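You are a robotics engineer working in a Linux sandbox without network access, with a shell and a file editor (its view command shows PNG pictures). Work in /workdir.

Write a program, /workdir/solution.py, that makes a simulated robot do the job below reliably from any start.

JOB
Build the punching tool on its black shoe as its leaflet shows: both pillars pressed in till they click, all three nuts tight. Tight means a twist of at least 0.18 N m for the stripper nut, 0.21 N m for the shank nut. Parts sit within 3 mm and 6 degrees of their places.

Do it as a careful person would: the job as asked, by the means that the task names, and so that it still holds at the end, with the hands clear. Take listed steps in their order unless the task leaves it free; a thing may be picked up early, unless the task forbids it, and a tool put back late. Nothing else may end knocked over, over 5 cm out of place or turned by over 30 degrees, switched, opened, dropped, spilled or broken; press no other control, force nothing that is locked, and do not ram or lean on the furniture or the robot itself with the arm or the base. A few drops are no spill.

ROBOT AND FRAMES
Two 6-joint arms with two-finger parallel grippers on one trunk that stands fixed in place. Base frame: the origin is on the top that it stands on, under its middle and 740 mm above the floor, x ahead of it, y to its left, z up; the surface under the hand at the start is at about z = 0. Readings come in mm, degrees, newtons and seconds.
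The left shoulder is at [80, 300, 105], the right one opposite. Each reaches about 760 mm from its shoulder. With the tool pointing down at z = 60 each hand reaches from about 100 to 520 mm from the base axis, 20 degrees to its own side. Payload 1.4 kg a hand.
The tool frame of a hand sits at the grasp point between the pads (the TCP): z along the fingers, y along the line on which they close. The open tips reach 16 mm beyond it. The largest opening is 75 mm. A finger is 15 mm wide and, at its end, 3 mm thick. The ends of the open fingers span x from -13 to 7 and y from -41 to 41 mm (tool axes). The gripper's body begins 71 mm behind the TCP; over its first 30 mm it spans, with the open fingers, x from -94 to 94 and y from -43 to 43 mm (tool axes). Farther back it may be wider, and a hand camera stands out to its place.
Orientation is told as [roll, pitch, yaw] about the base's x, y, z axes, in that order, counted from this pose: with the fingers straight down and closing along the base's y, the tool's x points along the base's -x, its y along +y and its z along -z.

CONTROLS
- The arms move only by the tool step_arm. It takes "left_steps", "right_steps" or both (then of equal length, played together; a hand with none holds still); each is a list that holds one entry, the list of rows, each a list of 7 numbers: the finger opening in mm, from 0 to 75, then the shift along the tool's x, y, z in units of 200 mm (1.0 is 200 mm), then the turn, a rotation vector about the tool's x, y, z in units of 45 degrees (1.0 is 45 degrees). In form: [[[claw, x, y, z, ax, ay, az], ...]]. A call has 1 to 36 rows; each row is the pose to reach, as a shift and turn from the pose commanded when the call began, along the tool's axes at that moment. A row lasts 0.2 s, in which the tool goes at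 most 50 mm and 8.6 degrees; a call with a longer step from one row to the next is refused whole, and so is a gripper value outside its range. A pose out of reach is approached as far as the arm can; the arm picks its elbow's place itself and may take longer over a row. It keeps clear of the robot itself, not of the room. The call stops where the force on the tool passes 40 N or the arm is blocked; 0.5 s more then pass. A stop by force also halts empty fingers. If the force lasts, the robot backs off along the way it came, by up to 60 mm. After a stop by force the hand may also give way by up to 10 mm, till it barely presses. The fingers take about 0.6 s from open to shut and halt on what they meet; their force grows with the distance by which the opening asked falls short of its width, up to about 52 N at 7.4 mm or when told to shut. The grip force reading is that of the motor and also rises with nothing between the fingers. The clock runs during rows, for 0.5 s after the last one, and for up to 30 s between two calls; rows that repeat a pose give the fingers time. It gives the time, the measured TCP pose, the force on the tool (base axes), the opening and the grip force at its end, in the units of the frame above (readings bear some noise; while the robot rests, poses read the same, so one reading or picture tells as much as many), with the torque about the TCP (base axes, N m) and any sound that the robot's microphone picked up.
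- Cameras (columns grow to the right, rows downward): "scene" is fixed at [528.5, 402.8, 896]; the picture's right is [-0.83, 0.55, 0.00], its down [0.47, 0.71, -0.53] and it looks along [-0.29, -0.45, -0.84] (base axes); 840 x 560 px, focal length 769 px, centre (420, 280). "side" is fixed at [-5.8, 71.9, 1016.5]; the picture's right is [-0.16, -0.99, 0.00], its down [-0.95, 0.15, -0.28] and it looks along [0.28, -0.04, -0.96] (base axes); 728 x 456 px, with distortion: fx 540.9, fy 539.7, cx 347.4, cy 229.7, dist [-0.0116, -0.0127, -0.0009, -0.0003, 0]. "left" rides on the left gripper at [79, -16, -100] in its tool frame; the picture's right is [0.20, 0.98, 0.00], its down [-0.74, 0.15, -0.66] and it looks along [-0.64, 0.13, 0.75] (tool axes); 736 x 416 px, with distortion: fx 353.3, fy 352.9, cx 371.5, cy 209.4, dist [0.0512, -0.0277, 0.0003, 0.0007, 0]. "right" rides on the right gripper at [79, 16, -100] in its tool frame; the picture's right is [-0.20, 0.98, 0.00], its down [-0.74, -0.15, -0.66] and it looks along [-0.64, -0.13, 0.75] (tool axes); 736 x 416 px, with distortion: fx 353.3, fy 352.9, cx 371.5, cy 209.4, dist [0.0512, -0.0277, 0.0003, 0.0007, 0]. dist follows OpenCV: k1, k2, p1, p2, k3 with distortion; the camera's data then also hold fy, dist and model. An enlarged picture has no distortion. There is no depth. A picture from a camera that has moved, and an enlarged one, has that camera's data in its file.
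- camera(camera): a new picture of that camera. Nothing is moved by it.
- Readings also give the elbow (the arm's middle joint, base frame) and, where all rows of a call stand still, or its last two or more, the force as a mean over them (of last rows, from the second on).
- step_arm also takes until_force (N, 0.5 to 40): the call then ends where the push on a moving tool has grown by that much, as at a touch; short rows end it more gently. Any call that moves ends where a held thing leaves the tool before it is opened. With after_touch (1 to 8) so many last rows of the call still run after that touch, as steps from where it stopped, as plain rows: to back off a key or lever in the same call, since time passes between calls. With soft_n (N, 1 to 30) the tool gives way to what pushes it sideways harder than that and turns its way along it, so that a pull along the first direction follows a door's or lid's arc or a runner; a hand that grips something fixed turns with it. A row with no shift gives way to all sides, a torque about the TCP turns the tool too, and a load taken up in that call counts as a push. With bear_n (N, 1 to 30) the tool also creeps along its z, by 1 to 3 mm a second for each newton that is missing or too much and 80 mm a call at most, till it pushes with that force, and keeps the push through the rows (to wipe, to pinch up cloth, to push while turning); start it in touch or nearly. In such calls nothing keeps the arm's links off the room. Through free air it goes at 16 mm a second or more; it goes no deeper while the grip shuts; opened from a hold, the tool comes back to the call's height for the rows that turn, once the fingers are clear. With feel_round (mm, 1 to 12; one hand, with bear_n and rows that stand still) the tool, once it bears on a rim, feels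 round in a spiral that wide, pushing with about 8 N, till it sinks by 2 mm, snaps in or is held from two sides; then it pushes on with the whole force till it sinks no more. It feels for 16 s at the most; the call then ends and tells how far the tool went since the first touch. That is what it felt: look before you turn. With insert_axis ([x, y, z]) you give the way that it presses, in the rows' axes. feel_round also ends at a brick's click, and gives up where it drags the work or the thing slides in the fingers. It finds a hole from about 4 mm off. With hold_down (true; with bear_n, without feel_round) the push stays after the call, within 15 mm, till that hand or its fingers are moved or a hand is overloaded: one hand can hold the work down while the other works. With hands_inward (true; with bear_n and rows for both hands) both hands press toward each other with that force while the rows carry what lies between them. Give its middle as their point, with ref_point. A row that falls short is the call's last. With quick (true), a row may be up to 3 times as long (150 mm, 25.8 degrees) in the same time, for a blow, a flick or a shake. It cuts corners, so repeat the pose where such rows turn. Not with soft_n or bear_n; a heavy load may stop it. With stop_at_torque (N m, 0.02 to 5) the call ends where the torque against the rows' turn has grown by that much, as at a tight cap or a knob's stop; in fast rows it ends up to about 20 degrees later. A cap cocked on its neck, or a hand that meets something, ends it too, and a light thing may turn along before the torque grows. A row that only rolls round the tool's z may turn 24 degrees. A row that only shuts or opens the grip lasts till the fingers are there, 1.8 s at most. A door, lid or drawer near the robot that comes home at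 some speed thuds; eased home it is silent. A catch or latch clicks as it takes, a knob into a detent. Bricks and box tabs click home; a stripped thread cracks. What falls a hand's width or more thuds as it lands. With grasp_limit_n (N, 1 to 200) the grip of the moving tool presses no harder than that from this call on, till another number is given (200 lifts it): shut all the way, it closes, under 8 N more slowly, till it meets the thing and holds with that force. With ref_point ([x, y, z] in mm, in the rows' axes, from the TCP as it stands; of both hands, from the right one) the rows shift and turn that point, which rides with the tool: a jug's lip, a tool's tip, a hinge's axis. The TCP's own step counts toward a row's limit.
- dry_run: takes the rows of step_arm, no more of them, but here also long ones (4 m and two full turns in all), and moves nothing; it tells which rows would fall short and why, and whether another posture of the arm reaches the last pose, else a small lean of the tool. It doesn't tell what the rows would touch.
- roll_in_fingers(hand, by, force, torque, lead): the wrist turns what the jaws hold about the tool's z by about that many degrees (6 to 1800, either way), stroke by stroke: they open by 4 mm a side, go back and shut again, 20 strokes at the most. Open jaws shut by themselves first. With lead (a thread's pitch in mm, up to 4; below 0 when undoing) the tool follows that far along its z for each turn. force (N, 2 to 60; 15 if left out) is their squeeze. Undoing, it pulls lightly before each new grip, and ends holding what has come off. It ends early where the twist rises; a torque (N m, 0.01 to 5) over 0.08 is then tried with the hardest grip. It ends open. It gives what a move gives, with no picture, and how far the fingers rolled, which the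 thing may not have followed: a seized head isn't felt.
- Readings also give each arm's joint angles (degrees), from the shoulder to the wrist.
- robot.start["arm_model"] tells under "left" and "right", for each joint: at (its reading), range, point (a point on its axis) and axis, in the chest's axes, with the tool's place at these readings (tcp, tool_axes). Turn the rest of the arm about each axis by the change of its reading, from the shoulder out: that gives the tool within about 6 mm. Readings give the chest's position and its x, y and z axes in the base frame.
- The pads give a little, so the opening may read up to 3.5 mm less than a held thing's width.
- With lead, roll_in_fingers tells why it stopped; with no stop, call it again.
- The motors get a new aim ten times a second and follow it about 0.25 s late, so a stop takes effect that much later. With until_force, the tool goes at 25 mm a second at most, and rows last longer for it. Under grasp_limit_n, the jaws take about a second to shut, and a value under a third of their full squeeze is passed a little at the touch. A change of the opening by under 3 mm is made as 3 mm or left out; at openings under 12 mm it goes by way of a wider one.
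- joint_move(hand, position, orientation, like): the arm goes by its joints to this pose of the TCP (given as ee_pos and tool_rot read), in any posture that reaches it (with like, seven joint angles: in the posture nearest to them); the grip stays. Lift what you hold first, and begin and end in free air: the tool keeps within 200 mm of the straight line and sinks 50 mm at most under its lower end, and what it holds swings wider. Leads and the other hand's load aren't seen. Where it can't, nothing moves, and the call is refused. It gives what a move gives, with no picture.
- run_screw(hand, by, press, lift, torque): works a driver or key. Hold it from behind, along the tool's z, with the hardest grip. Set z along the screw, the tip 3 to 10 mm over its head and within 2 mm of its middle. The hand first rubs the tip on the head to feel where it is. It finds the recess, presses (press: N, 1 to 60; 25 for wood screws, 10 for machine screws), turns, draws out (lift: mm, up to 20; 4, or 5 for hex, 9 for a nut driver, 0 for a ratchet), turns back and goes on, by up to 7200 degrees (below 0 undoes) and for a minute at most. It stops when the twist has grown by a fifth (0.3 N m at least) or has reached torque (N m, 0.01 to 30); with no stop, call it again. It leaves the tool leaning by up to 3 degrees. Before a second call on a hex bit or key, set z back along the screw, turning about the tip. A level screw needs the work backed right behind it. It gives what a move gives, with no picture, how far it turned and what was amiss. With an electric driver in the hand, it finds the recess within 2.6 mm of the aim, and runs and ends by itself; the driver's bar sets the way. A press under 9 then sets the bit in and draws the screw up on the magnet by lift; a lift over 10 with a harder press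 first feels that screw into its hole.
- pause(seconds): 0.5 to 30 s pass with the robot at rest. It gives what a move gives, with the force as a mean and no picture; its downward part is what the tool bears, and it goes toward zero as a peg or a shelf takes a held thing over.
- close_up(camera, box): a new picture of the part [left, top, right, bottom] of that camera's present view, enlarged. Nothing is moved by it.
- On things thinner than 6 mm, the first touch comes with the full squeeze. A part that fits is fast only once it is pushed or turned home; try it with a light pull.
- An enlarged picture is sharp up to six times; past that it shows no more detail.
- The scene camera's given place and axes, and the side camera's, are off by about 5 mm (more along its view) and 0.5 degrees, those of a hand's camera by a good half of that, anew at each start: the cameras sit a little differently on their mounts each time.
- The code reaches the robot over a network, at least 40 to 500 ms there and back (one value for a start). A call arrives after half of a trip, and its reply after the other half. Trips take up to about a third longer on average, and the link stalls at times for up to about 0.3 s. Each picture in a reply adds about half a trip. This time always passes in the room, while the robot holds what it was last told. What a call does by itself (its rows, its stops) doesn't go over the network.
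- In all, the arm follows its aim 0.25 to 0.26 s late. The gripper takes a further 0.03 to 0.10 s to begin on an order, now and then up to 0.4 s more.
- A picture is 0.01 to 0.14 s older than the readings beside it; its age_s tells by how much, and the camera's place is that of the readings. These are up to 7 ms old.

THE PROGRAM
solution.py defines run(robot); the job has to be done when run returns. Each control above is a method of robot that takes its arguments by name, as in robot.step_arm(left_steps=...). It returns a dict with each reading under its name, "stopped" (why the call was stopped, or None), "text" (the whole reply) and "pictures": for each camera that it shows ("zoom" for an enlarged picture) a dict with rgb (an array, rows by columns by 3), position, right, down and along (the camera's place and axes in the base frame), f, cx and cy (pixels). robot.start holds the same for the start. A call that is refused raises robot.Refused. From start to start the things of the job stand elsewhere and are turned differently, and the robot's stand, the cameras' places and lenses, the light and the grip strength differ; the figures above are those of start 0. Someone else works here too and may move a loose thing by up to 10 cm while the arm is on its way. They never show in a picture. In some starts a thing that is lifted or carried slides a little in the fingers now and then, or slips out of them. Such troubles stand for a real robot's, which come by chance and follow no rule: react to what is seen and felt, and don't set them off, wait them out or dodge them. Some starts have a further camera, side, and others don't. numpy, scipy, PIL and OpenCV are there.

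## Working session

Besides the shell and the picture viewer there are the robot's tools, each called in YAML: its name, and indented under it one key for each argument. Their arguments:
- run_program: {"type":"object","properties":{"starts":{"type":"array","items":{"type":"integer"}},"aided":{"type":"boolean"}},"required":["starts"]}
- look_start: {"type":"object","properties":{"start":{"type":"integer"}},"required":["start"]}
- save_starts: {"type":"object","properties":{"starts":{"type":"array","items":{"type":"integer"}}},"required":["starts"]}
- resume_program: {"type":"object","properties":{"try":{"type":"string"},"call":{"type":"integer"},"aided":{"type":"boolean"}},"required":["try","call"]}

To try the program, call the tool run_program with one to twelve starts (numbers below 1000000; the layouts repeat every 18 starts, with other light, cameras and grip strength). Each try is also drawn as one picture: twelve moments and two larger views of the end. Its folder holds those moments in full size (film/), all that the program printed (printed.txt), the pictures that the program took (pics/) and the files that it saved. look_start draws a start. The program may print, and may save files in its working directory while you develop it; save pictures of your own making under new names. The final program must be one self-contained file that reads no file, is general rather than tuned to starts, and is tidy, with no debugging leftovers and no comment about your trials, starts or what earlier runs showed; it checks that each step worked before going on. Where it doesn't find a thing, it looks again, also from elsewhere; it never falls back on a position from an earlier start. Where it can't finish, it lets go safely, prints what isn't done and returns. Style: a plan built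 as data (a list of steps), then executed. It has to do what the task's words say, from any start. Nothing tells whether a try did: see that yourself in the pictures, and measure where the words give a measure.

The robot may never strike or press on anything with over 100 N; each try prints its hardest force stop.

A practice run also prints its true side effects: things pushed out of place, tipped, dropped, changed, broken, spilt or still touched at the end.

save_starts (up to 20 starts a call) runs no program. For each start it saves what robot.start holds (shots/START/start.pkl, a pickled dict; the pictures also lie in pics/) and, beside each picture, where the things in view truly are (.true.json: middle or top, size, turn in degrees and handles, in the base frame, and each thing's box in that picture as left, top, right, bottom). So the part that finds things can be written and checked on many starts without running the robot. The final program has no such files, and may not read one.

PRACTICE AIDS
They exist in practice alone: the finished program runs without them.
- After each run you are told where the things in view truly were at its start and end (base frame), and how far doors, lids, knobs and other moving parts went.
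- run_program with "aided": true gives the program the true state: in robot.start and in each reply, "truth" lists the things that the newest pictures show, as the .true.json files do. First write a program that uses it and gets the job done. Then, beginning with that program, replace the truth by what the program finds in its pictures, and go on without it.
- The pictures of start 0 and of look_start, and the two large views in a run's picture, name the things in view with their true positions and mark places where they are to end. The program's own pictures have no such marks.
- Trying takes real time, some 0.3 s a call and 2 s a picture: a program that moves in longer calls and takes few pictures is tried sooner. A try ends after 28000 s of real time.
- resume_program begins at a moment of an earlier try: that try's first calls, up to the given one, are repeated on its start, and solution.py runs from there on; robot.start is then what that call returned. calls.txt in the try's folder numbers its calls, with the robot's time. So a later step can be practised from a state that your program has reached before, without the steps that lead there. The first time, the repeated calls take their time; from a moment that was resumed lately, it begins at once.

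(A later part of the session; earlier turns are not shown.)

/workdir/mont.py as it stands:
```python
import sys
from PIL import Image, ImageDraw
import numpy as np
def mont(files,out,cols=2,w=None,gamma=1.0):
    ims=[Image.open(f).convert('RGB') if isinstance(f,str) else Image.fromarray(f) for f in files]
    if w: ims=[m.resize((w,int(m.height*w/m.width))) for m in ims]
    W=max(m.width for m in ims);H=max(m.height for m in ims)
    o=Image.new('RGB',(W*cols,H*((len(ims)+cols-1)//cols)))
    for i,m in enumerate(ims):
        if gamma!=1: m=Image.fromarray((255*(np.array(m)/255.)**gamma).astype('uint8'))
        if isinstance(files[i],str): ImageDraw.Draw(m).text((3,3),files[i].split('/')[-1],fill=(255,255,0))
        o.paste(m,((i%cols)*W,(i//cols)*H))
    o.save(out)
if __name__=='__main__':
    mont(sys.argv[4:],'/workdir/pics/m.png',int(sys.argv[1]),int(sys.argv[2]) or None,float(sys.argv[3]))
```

run_program:
  starts: [0]
  aided: true

```text
start 0: the program ran to its end; ended at 284 s after 208 calls; force stops 0; side effects: punching tool leaflet is still touched; picture: runs/004_start0/film.png
truly, at the start (base frame, mm): die shoe middle [330.0, -50.0, 28.0], turned -90.0 degrees; die spring middle [231.0, -39.0, 22.0], turned -11.0 degrees; die spring middle [476.0, -7.0, 22.0], turned -32.0 degrees; round die middle [217.0, 118.0, 11.0], turned -98.0 degrees; stripper bar middle [277.0, -242.0, 5.0], turned -111.0 degrees; punch plate middle [112.0, -110.0, 13.0], turned 135.0 degrees; round punch middle [400.0, 145.0, 37.0], turned -90.0 degrees; guide pillar middle [443.0, 104.0, 11.0], turned -83.0 degrees; stripper nut middle [479.0, -284.0, 7.0], turned -78.0 degrees; guide pillar middle [442.0, -199.0, 11.0], turned 160.0 degrees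; stripper nut middle [394.0, -292.0, 7.0], turned 89.0 degrees; shank nut middle [241.0, -105.0, 15.0], turned -55.0 degrees; round stone middle [384.0, 322.0, 10.0], turned -90.0 degrees; hexagon stone middle [386.0, 378.0, 9.0], turned -76.0 degrees; hexagon stone middle [278.0, 320.0, 9.0], turned -50.0 degrees; necklace leaflet middle [609.0, 540.0, 133.0], turned -90.0 degrees
truly, at the end (base frame, mm): die shoe middle [330.0, -50.0, 28.0], turned -90.0 degrees; die spring middle [222.0, 29.0, 22.0], turned -9.0 degrees; die spring middle [476.0, -7.0, 22.0], turned -32.0 degrees; round die middle [217.0, 118.0, 11.0], turned -98.0 degrees; stripper bar middle [277.0, -242.0, 5.0], turned -111.0 degrees; punch plate middle [112.0, -110.0, 13.0], turned 135.0 degrees; round punch middle [400.0, 145.0, 37.0], turned -90.0 degrees; guide pillar middle [443.0, 104.0, 11.0], turned -83.0 degrees; stripper nut middle [479.0, -284.0, 7.0], turned -78.0 degrees; guide pillar middle [442.0, -199.0, 11.0], turned 160.0 degrees; stripper nut middle [394.0, -292.0, 7.0], turned 89.0 degrees; shank nut middle [241.0, -105.0, 15.0], turned -55.0 degrees; round stone middle [384.0, 322.0, 10.0], turned -90.0 degrees; punching tool leaflet middle [615.0, -54.0, 133.0], turned -88.0 degrees; hexagon stone middle [278.0, 320.0, 9.0], turned -50.0 degrees; necklace leaflet middle [609.0, 540.0, 133.0], turned -90.0 degrees
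38.6  -2.4 -91.2] err [ 2.92 -0.32  0.58 -0.93  4.06  3.74] dp [5.1 5.1 0.6] F [1.3, -2.0, 1.3] None 
go left t 235.7 q [-53.3  -6.4 114.4  38.6  -2.4 -91.2] err [ 3.03 -0.38  0.55 -0.95  4.12  3.84] dp [5.6 5.3 1.2] F [0.8, -1.0, 1.0] None 
go left t 236.9 q [-53.5  -6.5 114.4  38.7  -2.4 -91.4] err [ 3.02 -0.42  0.56 -1.04  4.19  3.78] dp [5.5 4.9 1.6] F [0.8, -0.8, 0.5] None 
go left t 238.1 q [-53.5  -6.6 114.6  38.7  -2.4 -91.4] err [ 3.18 -0.36  0.55 -1.    4.28  3.92] dp [6.1 5.4 1.2] F [0.7, -1.1, 1.1] None 
go left t 239.2 q [-53.8  -6.8 114.7  38.7  -2.5 -91.6] err [ 3.11 -0.46  0.53 -0.99  4.24  3.86] dp [5.8 5.2 1.9] F [1.6, -0.3, 0.6] None 
go left t 240.4 q [-53.8  -7.  114.9  38.7  -2.6 -91.7] err [ 3.21 -0.53  0.67 -1.07  4.29  3.95] dp [6.  5.7 1.6] F [1.0, -0.5, 0.2] None 
go left t 241.5 q [-54.1  -7.  114.9  38.7  -2.7 -91.9] err [ 3.12 -0.44  0.52 -1.02  4.24  3.87] dp [5.9 5.  1.9] F [1.0, 0.1, -0.4] None 
pause left t 245.2 q [-54.1  -7.  114.9  38.7  -2.7 -91.9] err [ 3.12 -0.44  0.52 -1.02  4.24  3.87] dp [5.9 5.  1.9] F [2.0, -0.5, 0.8] None 
go left t 250.2 q [-43.   20.5  73.7  74.9  14.6  65.2] err [ 1.82  0.3  -0.35  0.22  2.38  3.47] dp [ 6.5  2.6 -0.2] F [0.7, 0.4, 0.3] None 
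go left t 254.1 q [-34.6   6.3  96.5  57.7  26.6 -23. ] err [ 2.16  2.27 -1.97  1.82  2.96  4.23] dp [ 7.3  4.5 -1.1] F [1.3, -1.2, 0.4] None 
go left t 256.5 q [-54.6  34.2  56.3  81.9  -4.2 -22.4] err [ 1.26 -1.77  2.34 -1.83  1.86  3.27] dp [3.8 4.7 2.2] F [-1.6, 1.8, -1.2] None 
go left t 260.3 q [-51.7  14.1  80.9  70.1   1.2  63.5] err [ 1.84 -0.41  0.82 -0.62  2.16  3.53] dp [ 6.1  3.7 -1.9] F [0.2, -2.0, 1.6] None 
go left t 265.6 q [-37.5  -5.9 123.4  26.6  20.8 -72.4] err [ 3.03  1.56 -0.79  0.38  4.71  3.59] dp [ 5.6  5.3 -0.5] F [1.2, -0.3, 0.2] None 
go left t 270.7 q [-49.9  26.2  62.5  83.2   4.   59.6] err [ 1.83 -0.08  0.49 -0.35  2.12  3.48] dp [ 6.8  3.8 -2.4] F [2.8, -2.6, 2.2] None 
go left t 276.0 q [-44.2   7.1  99.4  50.    9.8 -83.5] err [ 2.3   0.55 -0.25  0.1   3.38  3.57] dp [4.4 5.  0.2] F [1.5, -0.1, 0.6] None 
go left t 278.6 q [-39.8  14.3  89.2  57.9  19.2 -31.2] err [ 1.72  0.8  -0.87  0.64  2.77  3.36] dp [4.9 3.7 1.4] F [-0.7, 1.0, -0.3] None 
go left t 280.7 q [-46.2  31.   60.8  79.8   8.1 -49.7] err [ 1.47  0.22 -0.34 -0.01  2.14  3.69] dp [4.7 4.1 1.5] F [-4.5, 5.6, -3.1] None 
go left t 283.8 q [ 0.5 15.1 87.  68.9  1.8  2.1] err [ 0.48  4.25 -3.61  0.32  1.84  2.15] dp [15.1 -0.9 -7.1] F [-1.2, 0.1, -1.0] None
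```

```bash
cd /workdir; d=$(ls -d runs/* | tail -1); sed -n 1,95p $d/printed.txt | cut -c1-200
```

```text
jm right t 1.1 q [ 0.1 10.9 90.6 68.3  0.   0.2] err [ 0.08  0.1  -0.06 -0.15  0.05  0.27] dp [ 0.9  0.5 -0.3] F [4.1, 0.3, 2.1] None 
time_s: 1.1
left_ee_pos: [397.3, 296.2, 110.0]
left_tool_rot: [-0.2, 1.4, -0.1]
left_force: [1.6, 0.0, 0.8]
left_ft_torque: [-0.01, -0.03, 0.01]
left_width: 74.9
left_grip_force: 0.0
left_joint angles: [0.5, 25.8, 0.0, 76.5, 79.1, 89.8, 0.4]
left_elbow: [194.8, 298.9, 343.0]
right_ee_pos: [380.9, -299.5, 129.7]
right_tool_rot: [0.0, -10.1, -0.2]
right_force: [4.1, 0.3, 2.1]
right_ft_torque: [0.04, 0.05, -0.02]
right_width: 74.9
right_grip_force: 0.1
right_joint angles: [0.1, 10.9, 0.0, 90.6, 68.3, 90.0, 0.2]
right_elbow: [130.0, -299.8, 364.0]
chest position: [0.0, 0.1, 105.0]
chest axes: [[1.0, 0.0, 0.0], [0.0, 1.0, 0.0], [0.0, 0.0, 1.0]]
go right t 3.8 q [ 51.4  19.2  80.6  76.3   9.5 -10.1] err [ 0.06 -0.4   0.55 -0.45 -0.08  0.2 ] dp [-0.8  0.1 -0.3] F [-1.5, -1.2, -0.5] None 
taken dict_keys(['stopped', 'text', 'taken', 'truth', 'pictures'])
go right t 7.3 q [ 23.9   5.5  97.1  67.5 -23.8  34.6] err [ 0.09  0.19 -0.06  0.06  0.27 -0.12] dp [ 0.2 -0.2 -1.1] F [1.2, 0.3, 1.0] None 
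go right t 8.8 q [ 23.9   5.5  97.1  67.5 -23.8  34.6] err [ 0.07  0.17  0.18 -0.16  0.27 -0.14] dp [ 0.2 -0.3 -2.1] F [0.2, 1.5, 0.2] None 
go right t 9.9 q [ 23.9   5.5  97.1  67.5 -23.8  34.6] err [ 0.09  0.24  0.32 -0.23  0.3  -0.14] dp [-0.  -0.4 -3.1] F [-0.1, 0.4, -0.2] None 
go right t 11.1 q [ 23.9   5.5  97.1  67.7 -23.8  34.6] err [ 0.1   0.19  0.51 -0.38  0.3  -0.12] dp [-0.2 -0.4 -3.7] F [0.4, 0.3, -1.0] None 
go right t 12.2 q [ 23.9   5.4  96.7  68.  -23.8  34.6] err [ 0.08  0.14  0.35 -0.3   0.27 -0.13] dp [ 0.1 -0.3 -2.7] F [0.2, 0.4, -0.3] None 
go right t 13.4 q [ 23.9   5.4  96.5  68.2 -23.8  34.6] err [ 0.12  0.2   0.27 -0.16  0.31 -0.11] dp [-0.2 -0.3 -2.7] F [-0.6, 0.9, -1.0] None 
go right t 14.5 q [ 23.9   5.4  96.4  68.4 -23.8  34.6] err [ 0.12  0.14  0.45 -0.28  0.31 -0.11] dp [-0.4 -0.4 -3.2] F [0.8, 0.5, -0.9] None 
go right t 15.6 q [ 23.9   5.4  96.4  68.4 -23.8  34.6] err [ 0.16  0.15  0.22 -0.07  0.31 -0.06] dp [-0.5 -0.2 -2.2] F [-0.2, 0.6, -0.8] None 
go right t 16.8 q [ 23.9   5.4  96.4  68.3 -23.8  34.6] err [ 0.19  0.17 -0.01  0.12  0.32 -0.03] dp [-0.5 -0.  -1.3] F [1.3, -0.1, 0.1] None 
go right t 17.9 q [ 23.9   5.3  96.5  68.2 -23.8  34.6] err [ 0.13  0.08 -0.11  0.19  0.28 -0.08] dp [-0.3 -0.2 -0.4] F [1.7, -0.2, 0.0] None 
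go right t 19.1 q [ 23.9   5.3  96.7  68.  -23.8  34.6] err [ 0.1   0.05 -0.    0.13  0.27 -0.11] dp [-0.4 -0.4 -0.7] F [0.6, 0.3, 0.5] None 
go right t 20.2 q [ 23.9   5.3  96.8  67.8 -23.8  34.6] err [ 0.15  0.11 -0.22  0.19  0.33 -0.06] dp [ 0.1 -0.  -0.1] F [0.9, -0.2, 0.2] None 
go right t 21.3 q [ 23.9   5.3  97.2  67.5 -23.8  34.6] err [ 0.08  0.09 -0.1   0.19  0.27 -0.13] dp [-0.2 -0.4 -0.5] F [1.1, -0.1, 1.0] None 
go right t 22.5 q [ 23.9   5.3  97.3  67.3 -23.8  34.7] err [ 0.11  0.09 -0.24  0.18  0.24 -0.09] dp [ 0.2 -0.   0.2] F [0.5, -0.3, 0.5] None 
go right t 23.6 q [ 23.9   5.3  97.5  67.2 -23.8  34.6] err [ 0.09  0.03 -0.14  0.25  0.29 -0.01] dp [-0.3 -0.4  0. ] F [0.6, 1.1, 0.8] None 
go right t 24.7 q [ 24.    5.3  97.7  66.8 -23.8  34.7] err [ 0.23  0.11 -0.23  0.15  0.35  0.02] dp [-0.   0.4 -0.1] F [1.0, 0.5, -0.3] None 
go right t 25.9 q [ 23.9   5.3  98.1  66.5 -23.8  34.7] err [ 0.12  0.1  -0.12  0.07  0.35  0.01] dp [ 0.3 -0.1 -0.5] F [0.9, 0.4, 0.3] None 
go right t 27.0 q [ 23.9   5.3  98.1  66.5 -23.8  34.7] err [ 0.13 -0.09  0.11  0.02  0.35  0.02] dp [-0.5 -0.4 -0.6] F [-0.5, -0.7, -0.1] None 
go right t 28.1 q [ 23.9   5.3  98.1  66.5 -23.8  34.7] err [ 0.2  -0.3   0.34 -0.04  0.36  0.1 ] dp [-1.5 -0.4 -0.6] F [-0.6, -0.7, -0.2] None 
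go right t 29.3 q [ 23.8   5.5  97.8  66.5 -23.8  34.7] err [ 0.22 -0.35  0.3  -0.14  0.35  0.24] dp [-1.1 -0.  -0.1] F [-2.0, 0.0, -0.8] None 
go right t 30.4 q [ 23.8   5.7  97.7  66.5 -23.8  34.7] err [ 0.28 -0.36  0.38 -0.15  0.31  0.32] dp [-1.6  0.3 -0.3] F [-1.8, 0.2, -1.1] None 
go right t 31.6 q [ 23.5   5.9  97.3  66.6 -23.8  34.5] err [ 0.07 -0.31  0.22 -0.07  0.34  0.19] dp [-0.5 -0.6  0.1] F [-1.8, -0.1, -0.4] None 
go right t 32.7 q [ 23.5   6.1  97.2  66.6 -23.8  34.5] err [ 0.11 -0.44  0.45 -0.2   0.35  0.23] dp [-1.1 -0.6 -0.3] F [-0.3, -0.9, -0.8] None 
go right t 33.8 q [ 23.4   6.3  96.8  66.6 -23.8  34.4] err [ 0.12 -0.37  0.25 -0.19  0.42  0.34] dp [-0.3 -0.3  0.2] F [-0.6, -0.7, -0.6] None 
go right t 35.0 q [ 23.3   6.6  96.7  66.6 -23.8  34.4] err [ 0.16 -0.42  0.53 -0.36  0.37  0.39] dp [-0.9 -0.2 -0.7] F [-2.0, -0.1, -0.6] None 
go right t 36.1 q [ 23.3   6.6  96.7  66.6 -23.8  34.4] err [ 0.09 -0.21  0.29 -0.3   0.36  0.32] dp [ 0.1 -0.2 -0.7] F [-1.1, 0.0, -1.2] None 
go right t 37.3 q [ 23.4   6.5  96.7  66.6 -23.8  34.4] err [ 0.07 -0.    0.03 -0.2   0.34  0.19] dp [ 0.8 -0.  -0.6] F [0.1, 0.8, -0.6] None 
go right t 38.4 q [ 23.4   6.5  96.9  66.6 -23.8  34.4] err [ 0.02  0.25 -0.22 -0.03  0.36  0.12] dp [ 1.5 -0.1 -0.8] F [1.8, 0.1, 0.7] None 
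go right t 39.6 q [ 23.5   6.3  97.1  66.6 -23.8  34.4] err [-0.08  0.21 -0.07 -0.1   0.35  0.01] dp [ 1.5 -0.7 -1.3] F [0.9, 0.9, 0.2] None 
go right t 40.7 q [ 23.5   6.   97.5  66.6 -23.8  34.4] err [-0.1   0.21 -0.03 -0.01  0.27 -0.1 ] dp [ 1.  -0.9 -1.4] F [1.6, -0.4, 1.3] None 
go right t 41.9 q [ 23.6   5.9  97.5  66.6 -23.8  34.4] err [-0.13  0.26 -0.22  0.01  0.24 -0.13] dp [ 1.7 -0.7 -0.7] F [1.1, 0.6, 0.7] None 
go right t 43.0 q [ 23.6   5.6  97.8  66.6 -23.8  34.5] err [-0.11  0.2  -0.21  0.11  0.32 -0.13] dp [ 1.3 -1.  -0.6] F [1.6, 0.2, -0.2] None 
go right t 44.1 q [ 23.6   5.5  97.9  66.6 -23.8  34.5] err [-0.15  0.3  -0.3   0.12  0.32 -0.17] dp [ 1.8 -1.  -0.7] F [4.2, 0.5, 1.5] None 
go right t 45.3 q [ 23.7   5.2  98.3  66.5 -23.8  34.6] err [-0.12  0.23 -0.18  0.14  0.27 -0.13] dp [ 1.1 -1.  -0.8] F [1.3, 0.5, 0.1] None 
go right t 46.4 q [ 23.8   5.1  98.5  66.5 -23.8  34.7] err [-0.22  0.29 -0.2   0.14  0.25 -0.24] dp [ 1.5 -1.4 -1. ] F [1.6, 0.1, 0.4] None 
go right t 47.5 q [ 23.8   4.8  98.8  66.4 -23.8  34.7] err [-0.27  0.22 -0.05  0.09  0.24 -0.3 ] dp [ 1.3 -1.8 -1.3] F [1.5, -0.6, 1.0] None 
go right t 48.7 q [ 23.8   4.6  99.   66.4 -23.8  34.7] err [-0.33  0.22 -0.08  0.14  0.23 -0.36] dp [ 1.4 -2.1 -1.2] F [1.8, 0.4, 0.0] None 
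pause right t 52.4 q [ 23.8   4.6  99.   66.4 -23.8  34.7] err [-0.33  0.22 -0.08  0.14  0.23 -0.36] dp [ 1.4 -2.1 -1.2] F [1.1, -0.4, 0.1] None 
go right t 54.7 q [56.1  2.7 98.7 65.8 18.3 95.2] err [-0.21 -0.29  0.21 -0.08 -0.25 -0.28] dp [-0.1 -1.   0.5] F [-0.6, -0.9, -0.5] None 
go right t 57.2 q [ 34.2 -11.9 108.   61.3 -11.6  52.3] err [ 0.15  0.29 -0.22 -0.02  0.43  0.39] dp [ 1.3  0.6 -0.4] F [0.8, 0.3, 0.9] None 
go right t 60.3 q [ 24.9  11.9  92.5  69.7 -25.7 -19.3] err [ 0.06 -0.04  0.    0.18  0.22  0.16] dp [-0.7 -0.5  0.1] F [-1.4, -0.4, -1.2] None 
go right t 61.8 q [ 24.9  11.9  92.5  69.7 -25.7 -19.3] err [ 0.06 -0.04  0.23 -0.04  0.22  0.16] dp [-0.7 -0.5 -0.9] F [-1.2, -0.9, -0.5] None 
go right t 62.9 q [ 24.9  11.9  92.   70.  -25.7 -19.3] err [ 0.01  0.01 -0.05  0.15  0.18  0.01] dp [-0.2 -0.5 -0. ] F [-1.3, 0.0, -0.1] None 
go right t 64.1 q [ 24.9  11.9  91.9  70.2 -25.7 -19.3] err [ 0.05 -0.1   0.09  0.06  0.19  0.16] dp [-0.6 -0.4 -0. ] F [-1.7, 0.2, -0.3] None 
go right t 65.2 q [ 24.8  11.9  91.9  70.4 -25.7 -19.3] err [ 0.06 -0.04  0.22  0.05  0.25  0.16] dp [-1.  -0.7 -0.9] F [-1.4, -0.8, -0.9] None 
go right t 66.3 q [ 24.8  11.9  91.5  70.7 -25.7 -19.4] err [ 0.06 -0.02  0.1   0.15  0.25  0.16] dp [-0.9 -0.7 -0.5] F [-0.7, -0.7, -0.5] None 
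go right t 67.5 q [ 24.9  11.9  91.2  71.  -25.7 -19.3] err [ 0.05  0.03 -0.07  0.23  0.21  0.04] dp [-0.5 -0.5 -0. ] F [-1.6, 0.4, -0.6] None 
go right t 68.6 q [ 24.8  11.9  91.2  71.  -25.7 -19.4] err [-0.01 -0.02 -0.21  0.36  0.17 -0.02] dp [-0.3 -0.7  0.9] F [0.4, 0.2, 0.1] None 
go right t 69.7 q [ 24.8  11.9  91.3  70.8 -25.7 -19.4] err [ 0.   -0.06 -0.27  0.45  0.18 -0.  ] dp [-0.5 -0.7  1.4] F [0.3, -0.1, 0.9] None 
go right t 70.9 q [ 24.8  11.9  91.5  70.7 -25.7 -19.4] err [ 0.03 -0.02 -0.34  0.57  0.21  0.02] dp [-0.7 -0.7  1.5] F [-0.5, 0.0, 0.8] None 
go right t 72.0 q [ 24.8  12.   91.5  70.5 -25.7 -19.4] err [ 0.02 -0.01 -0.45  0.57  0.18  0.01] dp [-0.3 -0.5  1.9] F [-0.3, 0.2, 0.5] None 
go right t 73.2 q [ 24.8  12.   91.9  70.2 -25.7 -19.4] err [-0.    0.03 -0.36  0.55  0.21 -0.02] dp [-0.4 -0.8  1.3] F [0.7, 0.0, 0.3] None 
go right t 74.3 q [ 24.9  12.   91.9  70.  -25.7 -19.4] err [ 0.01  0.08 -0.6   0.64  0.18  0.  ] dp [ 0.1 -0.4  2.1] F [0.2, -0.3, 0.8] None 
go right t 75.4 q [ 24.8  12.   92.2  69.8 -25.7 -19.4] err [ 0.01  0.01 -0.45  0.56  0.18  0.01] dp [-0.2 -0.5  1.8] F [0.0, 0.1, 1.1] None 
go right t 76.6 q [ 25.   12.1  92.6  69.5 -25.7 -19.3] err [ 0.15  0.15 -0.37  0.55  0.15  0.03] dp [-0.9  0.1  0.8] F [-4.1, -2.1, -2.5] None 
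go right t 77.7 q [ 24.8  12.   92.6  69.3 -25.7 -19.4] err [-0.04  0.1  -0.59  0.62  0.17 -0.05] dp [ 0.3 -0.6  1.9] F [2.5, 1.0, 1.6] None 
go right t 78.8 q [ 24.8  12.   92.9  69.1 -25.7 -19.4] err [ 0.02  0.11 -0.5   0.6   0.21  0.01] dp [-0.1 -0.5  1.5] F [-0.4, 1.3, 1.2] None 
go right t 80.0 q [ 24.8  12.2  93.2  68.6 -25.7 -19.4] err [ 0.08  0.02  0.12 -0.07  0.18  0.08] dp [-0.3 -0.1 -0.8] F [2.6, 0.3, 1.7] None 
go right t 81.1 q [ 24.8  12.2  93.2  68.6 -25.7 -19.4] err [ 0.07 -0.16  0.33 -0.13  0.19  0.18] dp [-0.9 -0.4 -0.7] F [-1.0, 0.5, -0.3] None 
go right t 82.2 q [ 24.7  12.3  93.1  68.6 -25.7 -19.4] err [ 0.05 -0.37  0.52 -0.19  0.16  0.16] dp [-1.4 -0.7 -0.4] F [-1.8, -0.1, -0.4] None 
go right t 83.4 q [ 24.7  12.6  92.7  68.6 -25.7 -19.4] err [ 0.12 -0.22  0.38 -0.24  0.17  0.24] dp [-0.9 -0.  -0.6] F [-0.9, 0.1, 0.0] None 
go right t 84.5 q [ 24.5  12.8  92.5  68.6 -25.7 -19.6] err [ 0.03 -0.27  0.47 -0.37  0.22  0.16] dp [-0.4 -0.5 -0.8] F [-0.5, -0.4, -0.2] None 
go right t 85.6 q [ 24.5  12.9  92.4  68.6 -25.7 -19.6] err [ 0.12 -0.33  0.52 -0.41  0.23  0.26] dp [-0.8 -0.1 -0.7] F [-1.6, -0.8, -0.9] None 
go right t 86.8 q [ 24.3  13.1  91.8  68.9 -25.7 -19.8] err [ 0.02 -0.35  0.27 -0.22  0.28  0.17] dp [-0.1 -0.6  0.4] F [-0.5, 0.8, 0.4] None 
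go right t 87.9 q [ 24.3  13.4  91.5  69.  -25.7 -19.8] err [ 0.09 -0.23  0.21 -0.18  0.23  0.22] dp [-0.3 -0.1  0.1] F [-1.2, 0.5, -1.3] None 
go right t 89.1 q [ 24.4  13.4  91.5  69.  -25.7 -19.8] err [ 0.04 -0.03 -0.06 -0.09  0.22  0.17] dp [ 0.6 -0.   0.2] F [-0.7, -0.2, -0.4] None 
go right t 90.2 q [ 24.4  13.4  91.7  69.  -25.7 -19.8] err [ 0.    0.11 -0.09 -0.08  0.25  0.12] dp [ 0.9 -0.2 -0.4] F [1.2, 0.5, 0.7] None 
go right t 91.4 q [ 24.5  13.3  92.1  68.9 -25.7 -19.7] err [ 0.02  0.32 -0.06 -0.    0.25  0.11] dp [ 0.5 -0.3 -1.6] F [1.6, -0.2, 1.1] None 
go right t 92.5 q [ 24.5  13.3  92.1  69.  -25.7 -19.7] err [-0.07  0.54 -0.34  0.1   0.24  0.01] dp [ 1.6 -0.4 -1.6] F [1.7, 1.6, 0.7] None 
go right t 93.6 q [ 24.5  12.9  92.4  69.  -25.7 -19.7] err [-0.12  0.32 -0.29  0.24  0.19 -0.14] dp [ 1.  -0.9 -0.6] F [1.0, -0.5, -0.1] None 
go right t 94.8 q [ 24.6  12.7  92.6  68.9 -25.7 -19.7] err [-0.09  0.36 -0.29  0.2   0.2  -0.12] dp [ 1.1 -0.7 -0.8] F [1.0, -0.1, 0.8] None 
go right t 96.0 q [ 24.6  12.6  92.8  68.8 -25.7 -19.7] err [-0.12  0.44 -0.37  0.2   0.19 -0.15] dp [ 1.5 -0.7 -0.9] F [1.9, 0.7, 0.3] None 
go right t 97.1 q [ 24.6  12.2  93.3  68.7 -25.7 -19.7] err [-0.21  0.21 -0.06  0.07  0.15 -0.24] dp [ 1.  -1.4 -1. ] F [4.4, 0.5, 2.6] None 
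```

```bash
cd /workdir; d=$(ls -d runs/* | tail -1); grep -n -A26 "^jm left" $d/printed.txt | cut -c1-200; grep -B12 "^jm left" $d/printed.txt | cut -c1-200; ls -la --time-style=full-iso $d $d/pics | head -60
```

```text
111:jm left t 138.0 q [-0.2 10.9 90.4 68.7 -0.  -0.2] err [-0.21  0.14 -0.38  0.23 -0.04 -0.2 ] dp [ 0.6 -1.2  0.9] F [2.7, 0.2, 2.0] None 
112-time_s: 138.0
113-left_ee_pos: [380.6, 298.8, 130.9]
114-left_tool_rot: [0.0, -10.0, 0.0]
115-left_force: [2.7, 0.2, 2.0]
116-left_ft_torque: [-0.03, 0.01, 0.0]
117-left_width: 74.9
118-left_grip_force: 0.1
119-left_joint angles: [0.2, 10.9, 0.0, 90.4, 68.7, 90.0, 0.2]
120-left_elbow: [130.0, 300.1, 363.9]
121-right_ee_pos: [505.7, -157.0, 84.7]
122-right_tool_rot: [0.1, -9.0, 40.8]
123-right_force: [-3.2, -0.2, 1.5]
124-right_ft_torque: [0.05, -0.14, -0.07]
125-right_width: 74.9
126-right_grip_force: 0.2
127-right_joint angles: [18.6, 52.6, 0.0, 36.5, 82.6, 86.6, -22.0]
128-right_elbow: [278.0, -227.1, 265.0]
129-chest position: [0.0, 0.1, 105.0]
130-chest axes: [[1.0, 0.0, 0.0], [0.0, 1.0, 0.0], [0.0, 0.0, 1.0]]
131-go left t 140.7 q [-33.1  23.7  71.2  78.5  28.6 -27.5] err [-0.04 -0.17  0.1   0.26 -0.31  0.26] dp [-0.9  1.4  0.1] F [-0.5, 1.2, -0.4] None 
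132-taken dict_keys(['stopped', 'text', 'taken', 'truth', 'pictures'])
133-go left t 143.2 q [-58.1  26.7  67.3  76.3 -11.6 -86.3] err [ 1.46 -2.08  2.6  -2.12  2.12  3.74] dp [1.9 5.9 3. ] F [-3.3, 5.7, -3.7] None 
134-go left t 144.8 q [-58.1  26.7  66.9  76.6 -11.6 -86.3] err [ 1.48 -2.21  2.65 -2.16  2.25  3.86] dp [1.6 5.9 3.7] F [-0.3, 2.2, -0.9] None 
135-go left t 145.9 q [-58.1  26.9  66.6  76.8 -11.6 -86.3] err [ 1.5  -2.09  2.63 -2.25  2.25  3.88] dp [2.  5.5 3.1] F [2.0, -2.3, 1.9] None 
136-go left t 147.0 q [-58.1  26.9  66.4  77.1 -11.6 -86.3] err [ 1.51 -2.05  2.67 -2.23  2.25  3.87] dp [2.  5.7 2.6] F [-1.3, 1.6, -0.4] None 
137-go left t 148.2 q [-58.1  26.9  66.3  77.2 -11.6 -86.3] err [ 1.51 -2.09  2.82 -2.25  2.24  3.86] dp [1.8 6.1 2.1] F [-1.5, 1.8, -1.1] None 
go right t 101.7 q [ 24.9  11.5  94.2  68.3 -25.8 -19.3] err [-0.16  0.3  -0.15  0.04  0.16 -0.18] dp [ 1.3 -0.9 -1.1] F [1.6, -0.5, 0.1] None 
pause right t 105.5 q [ 24.9  11.5  94.2  68.3 -25.8 -19.3] err [-0.16  0.3  -0.15  0.04  0.16 -0.18] dp [ 1.3 -0.9 -1.1] F [2.3, -0.6, 0.9] None 
go right t 108.5 q [ 56.9   5.3  88.7  78.1  15.3 -45.6] err [-0.32  0.21 -0.22 -0.21 -0.48  0.07] dp [ 1.1  1.1 -0.7] F [1.1, 0.3, 0.3] None 
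go right t 110.9 q [ 48.7  -8.9 112.   56.6   5.5 -87.7] err [-0.03  0.05 -0.05  0.12 -0.03 -0.05] dp [-0.1 -0.2 -0.2] F [1.2, 1.4, 0.8] None 
go right t 112.8 q [  47.   -17.   120.4   50.9    2.8 -117.5] err [  24.72  -23.69   28.48  -22.45   27.69 -187.08] dp [ -1.2 -19.7 -29. ] F [-0.2, 0.9, 0.7] None 
go right t 114.7 q [  47.4  -11.8  124.    43.    -0.7 -110.6] err [  22.38  -18.38   23.36  -19.73   19.82 -190.33] dp [ -6.2 -13.  -25.1] F [-0.1, 0.4, -0.2] None 
go right t 116.2 q [  46.7  -13.6  126.3   41.4   -2.4 -117.6] err [-16.05  -5.48  16.61 -20.73 -25.05 -61.52] dp [ 39.3  22.7 -50.5] F [1.4, 2.9, 1.6] None 
go right t 121.2 q [46.5 28.3 74.7 76.7 -4.9 15.4] err [  7.92  12.01  -5.15  -1.68  -0.59 -41.51] dp [-10.9  23.9 -51.8] F [0.2, 0.0, 1.1] None 
go right t 126.3 q [  63.     3.   112.4   50.8   16.2 -117.4] err [  0.98 -11.36  25.49 -27.16  -5.94 -41.54] dp [ -9.5  33.9 -53.4] F [-0.1, 0.6, 0.3] None 
go right t 132.1 q [ 39.   32.7  73.8  76.7 -15.2  18.5] err [  8.34  19.55 -15.06   5.91  -1.21 -33.83] dp [ -5.6  37.  -54.1] F [-1.0, -0.2, -1.0] None 
go right t 134.2 q [ 37.7  34.1  67.9  82.9 -16.4  33.5] err [  8.69  20.68 -17.33   7.26  -0.09 -33.8 ] dp [ -8.5  39.6 -52.7] F [-1.4, -1.4, 0.6] None 
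go right t 136.9 q [ 18.6  52.6  36.5  82.6  -3.5 -22. ] err [ 18.6   41.84 -54.21  14.15  -3.44 -21.96] dp [125.6 143.2 -45.5] F [-4.9, -0.9, 0.3] None 
jm left t 138.0 q [-0.2 10.9 90.4 68.7 -0.  -0.2] err [-0.21  0.14 -0.38  0.23 -0.04 -0.2 ] dp [ 0.6 -1.2  0.9] F [2.7, 0.2, 2.0] None 
runs/004_start0:
total 31644
drwxr-xr-x 4 agent agent     4096 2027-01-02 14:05:17.721708874 +0000 .
drwxr-xr-x 5 agent agent     4096 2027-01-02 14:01:06.717698287 +0000 ..
-rw-r--r-- 1 agent agent     4107 1970-01-01 00:00:00.000000000 +0000 calls.txt
drwxr-xr-x 2 agent agent     4096 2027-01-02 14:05:17.689708872 +0000 film
-rw-r--r-- 1 agent agent  1401654 1970-01-01 00:00:00.000000000 +0000 film.png
-rw-r--r-- 1 agent agent   375968 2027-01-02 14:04:59.993708126 +0000 left.log
-rw-r--r-- 1 agent agent 30171377 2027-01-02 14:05:00.021708127 +0000 out.pkl
drwxr-xr-x 2 agent agent     4096 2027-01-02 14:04:57.529708022 +0000 pics
-rw-r--r-- 1 agent agent    27137 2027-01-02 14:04:59.989708126 +0000 printed.txt
-rw-r--r-- 1 agent agent   382718 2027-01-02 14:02:40.308709197 +0000 right.log
-rw-r--r-- 1 agent agent     1544 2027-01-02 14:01:06.722668019 +0000 solution.py

runs/004_start0/pics:
total 14776
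drwxr-xr-x 2 agent agent   4096 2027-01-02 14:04:57.529708022 +0000 .
drwxr-xr-x 4 agent agent   4096 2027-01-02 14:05:17.721708874 +0000 ..
-rw-r--r-- 1 agent agent    272 1970-01-01 00:00:00.000000000 +0000 000_left.json
-rw-r--r-- 1 agent agent 450876 1970-01-01 00:00:00.000000000 +0000 000_left.png
-rw-r--r-- 1 agent agent    276 1970-01-01 00:00:00.000000000 +0000 000_right.json
-rw-r--r-- 1 agent agent 437512 1970-01-01 00:00:00.000000000 +0000 000_right.png
-rw-r--r-- 1 agent agent    194 1970-01-01 00:00:00.000000000 +0000 000_scene.json
-rw-r--r-- 1 agent agent 716786 1970-01-01 00:00:00.000000000 +0000 000_scene.png
-rw-r--r-- 1 agent agent    276 1970-01-01 00:00:00.000000000 +0000 000_side.json
-rw-r--r-- 1 agent agent 505392 1970-01-01 00:00:00.000000000 +0000 000_side.png
-rw-r--r-- 1 agent agent    275 1970-01-01 00:00:00.000000000 +0000 003_right.json
-rw-r--r-- 1 agent agent 480435 1970-01-01 00:00:00.000000000 +0000 003_right.png
-rw-r--r-- 1 agent agent    272 1970-01-01 00:00:00.000000000 +0000 006_right.json
-rw-r--r-- 1 agent agent 471877 1970-01-01 00:00:00.000000000 +0000 006_right.png
-rw-r--r-- 1 agent agent    273 1970-01-01 00:00:00.000000000 +0000 053_right.json
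-rw-r--r-- 1 agent agent 488245 1970-01-01 00:00:00.000000000 +0000 053_right.png
-rw-r--r-- 1 agent agent    273 1970-01-01 00:00:00.000000000 +0000 055_right.json
-rw-r--r-- 1 agent agent 478716 1970-01-01 00:00:00.000000000 +0000 055_right.png
-rw-r--r-- 1 agent agent    272 1970-01-01 00:00:00.000000000 +0000 058_right.json
-rw-r--r-- 1 agent agent 470742 1970-01-01 00:00:00.000000000 +0000 058_right.png
-rw-r--r-- 1 agent agent    276 1970-01-01 00:00:00.000000000 +0000 105_right.json
-rw-r--r-- 1 agent agent 468964 1970-01-01 00:00:00.000000000 +0000 105_right.png
-rw-r--r-- 1 agent agent    277 1970-01-01 00:00:00.000000000 +0000 107_right.json
-rw-r--r-- 1 agent agent 469088 1970-01-01 00:00:00.000000000 +0000 107_right.png
-rw-r--r-- 1 agent agent    277 1970-01-01 00:00:00.000000000 +0000 109_right.json
-rw-r--r-- 1 agent agent 458154 1970-01-01 00:00:00.000000000 +0000 109_right.png
-rw-r--r-- 1 agent agent    277 1970-01-01 00:00:00.000000000 +0000 112_right.json
-rw-r--r-- 1 agent agent 461351 1970-01-01 00:00:00.000000000 +0000 112_right.png
-rw-r--r-- 1 agent agent    275 1970-01-01 00:00:00.000000000 +0000 114_right.json
-rw-r--r-- 1 agent agent 459230 1970-01-01 00:00:00.000000000 +0000 114_right.png
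-rw-r--r-- 1 agent agent    271 1970-01-01 00:00:00.000000000 +0000 117_right.json
-rw-r--r-- 1 agent agent 457469 1970-01-01 00:00:00.000000000 +0000 117_right.png
-rw-r--r-- 1 agent agent    277 1970-01-01 00:00:00.000000000 +0000 119_right.json
-rw-r--r-- 1 agent agent 434784 1970-01-01 00:00:00.000000000 +0000 119_right.png
-rw-r--r-- 1 agent agent    272 1970-01-01 00:00:00.000000000 +0000 122_right.json
-rw-r--r-- 1 agent agent 446162 1970-01-01 00:00:00.000000000 +0000 122_right.png
-rw-r--r-- 1 agent agent    273 1970-01-01 00:00:00.000000000 +0000 124_right.json
-rw-r--r-- 1 agent agent 436621 1970-01-01 00:00:00.000000000 +0000 124_right.png
-rw-r--r-- 1 agent agent    273 1970-01-01 00:00:00.000000000 +0000 129_left.json
-rw-r--r-- 1 agent agent 440609 1970-01-01 00:00:00.000000000 +0000 129_left.png
-rw-r--r-- 1 agent agent    275 1970-01-01 00:00:00.000000000 +0000 131_left.json
-rw-r--r-- 1 agent agent 467535 1970-01-01 00:00:00.000000000 +0000 131_left.png
-rw-r--r-- 1 agent agent    274 1970-01-01 00:00:00.000000000 +0000 175_left.json
-rw-r--r-- 1 agent agent 454673 1970-01-01 00:00:00.000000000 +0000 175_left.png
```

View /workdir/runs/004_start0/film.png

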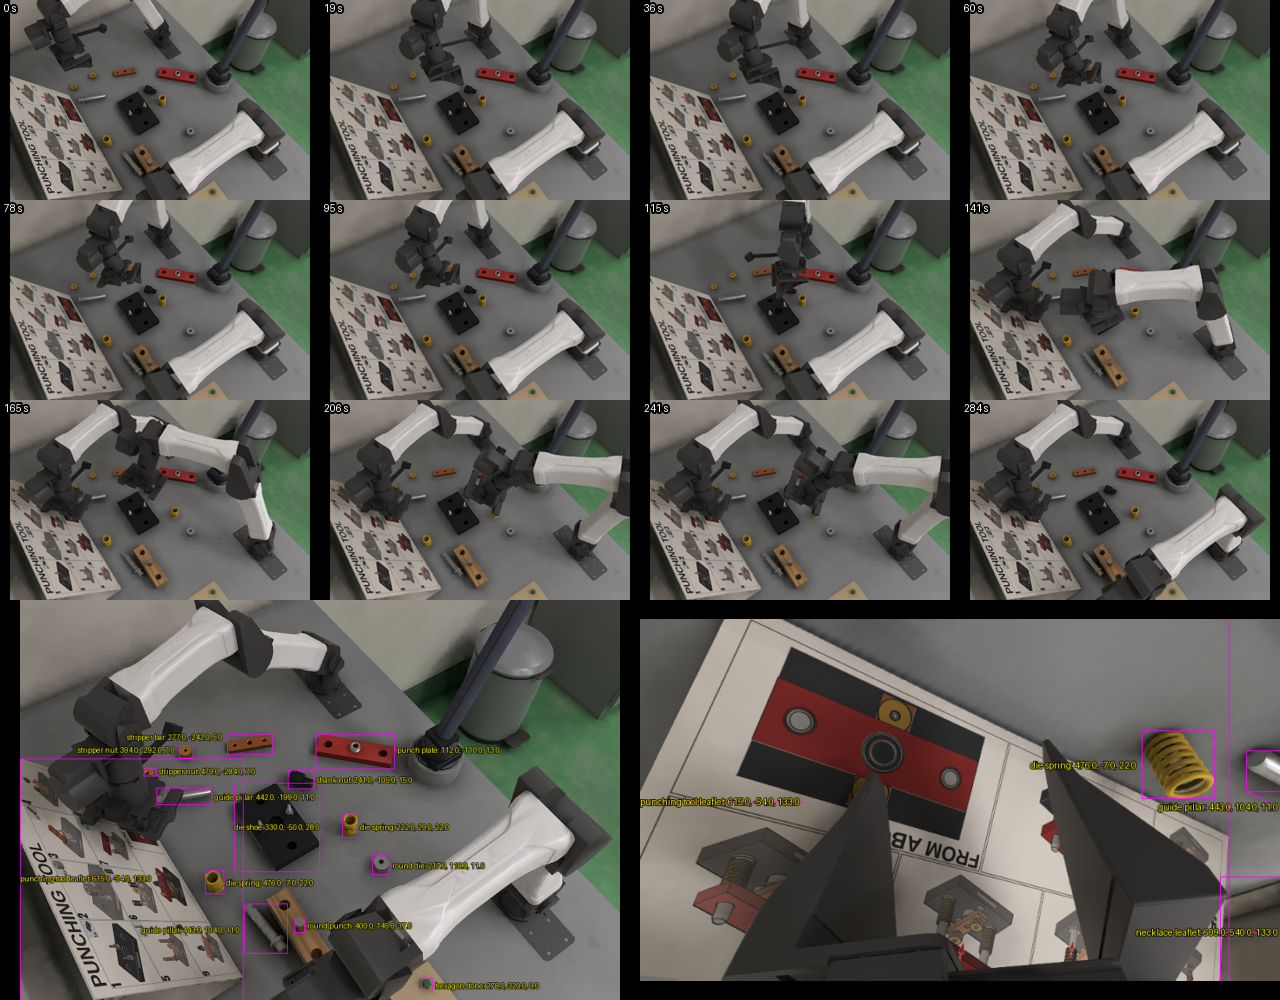

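```bash
cd /workdir/runs/004_start0; python3 - <<'EOF'
import pickle
for h in('right','left'):
    L=pickle.load(open(h+'.log','rb'))
    for e in L:
        x=[l for l in e['r']['text'].split('\n') if not l.startswith(('time_s','left_','right_','chest')) and 'joints allow' not in l]
        if x: print(h,e['r']['time_s'],x)
print(L[2]['r']['text'])
EOF
cd /workdir; python3 mont.py 3 600 0.7 $(ls runs/004_start0/pics/*_right.png | sed -n 2,7p) $(ls runs/004_start0/pics/*_left.png | sed -n 2,7p)
```

```text
right 112.8 ['right hand out of reach, approached as far as the arm can: row 4 (row 4: joint 6 at its end (1 is at the shoulder); short by 1.0 mm and 3.0 degrees)']
right 116.2 ['right hand out of reach, approached as far as the arm can: row 2 (row 2: joint 6 at its end (1 is at the shoulder); short by 4.0 mm and 9.0 degrees)']
right 126.3 ['right hand out of reach, approached as far as the arm can: row 20 (row 20: joint 6 at its end (1 is at the shoulder); short by 3.0 mm and 8.0 degrees)']
left 143.2 ['left hand out of reach, approached as far as the arm can: row 7 (row 7: the arm would meet the other arm; short by 5.0 mm and 3.0 degrees)']
time_s: 143.2
left_ee_pos: [276.8, -66.5, 140.7]
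left_tool_rot: [-9.1, -12.1, 30.2]
left_force: [-3.3, 5.7, -3.7]
left_ft_torque: [-0.06, -0.01, -0.01]
left_width: 74.9
left_grip_force: 0.0
left_joint angles: [58.1, 26.7, 0.0, 67.3, 76.3, 101.6, 86.3]
left_elbow: [133.0, 182.1, 340.9]
left hand out of reach, approached as far as the arm can: row 7 (row 7: the arm would meet the other arm; short by 5.0 mm and 3.0 degrees)
right_ee_pos: [505.8, -157.3, 84.7]
right_tool_rot: [0.0, -9.0, 40.8]
right_force: [-0.4, 0.3, -0.1]
right_ft_torque: [-0.03, 0.02, -0.02]
right_width: 74.9
right_grip_force: 0.0
right_joint angles: [18.5, 52.6, 0.0, 36.5, 82.6, 86.6, -22.0]
right_elbow: [278.0, -227.1, 265.0]
left joints allow a turn about the tool's z of: [0.0, -30.0]
chest position: [0.0, 0.1, 105.0]
chest axes: [[1.0, 0.0, 0.0], [0.0, 1.0, 0.0], [0.0, 0.0, 1.0]]
```

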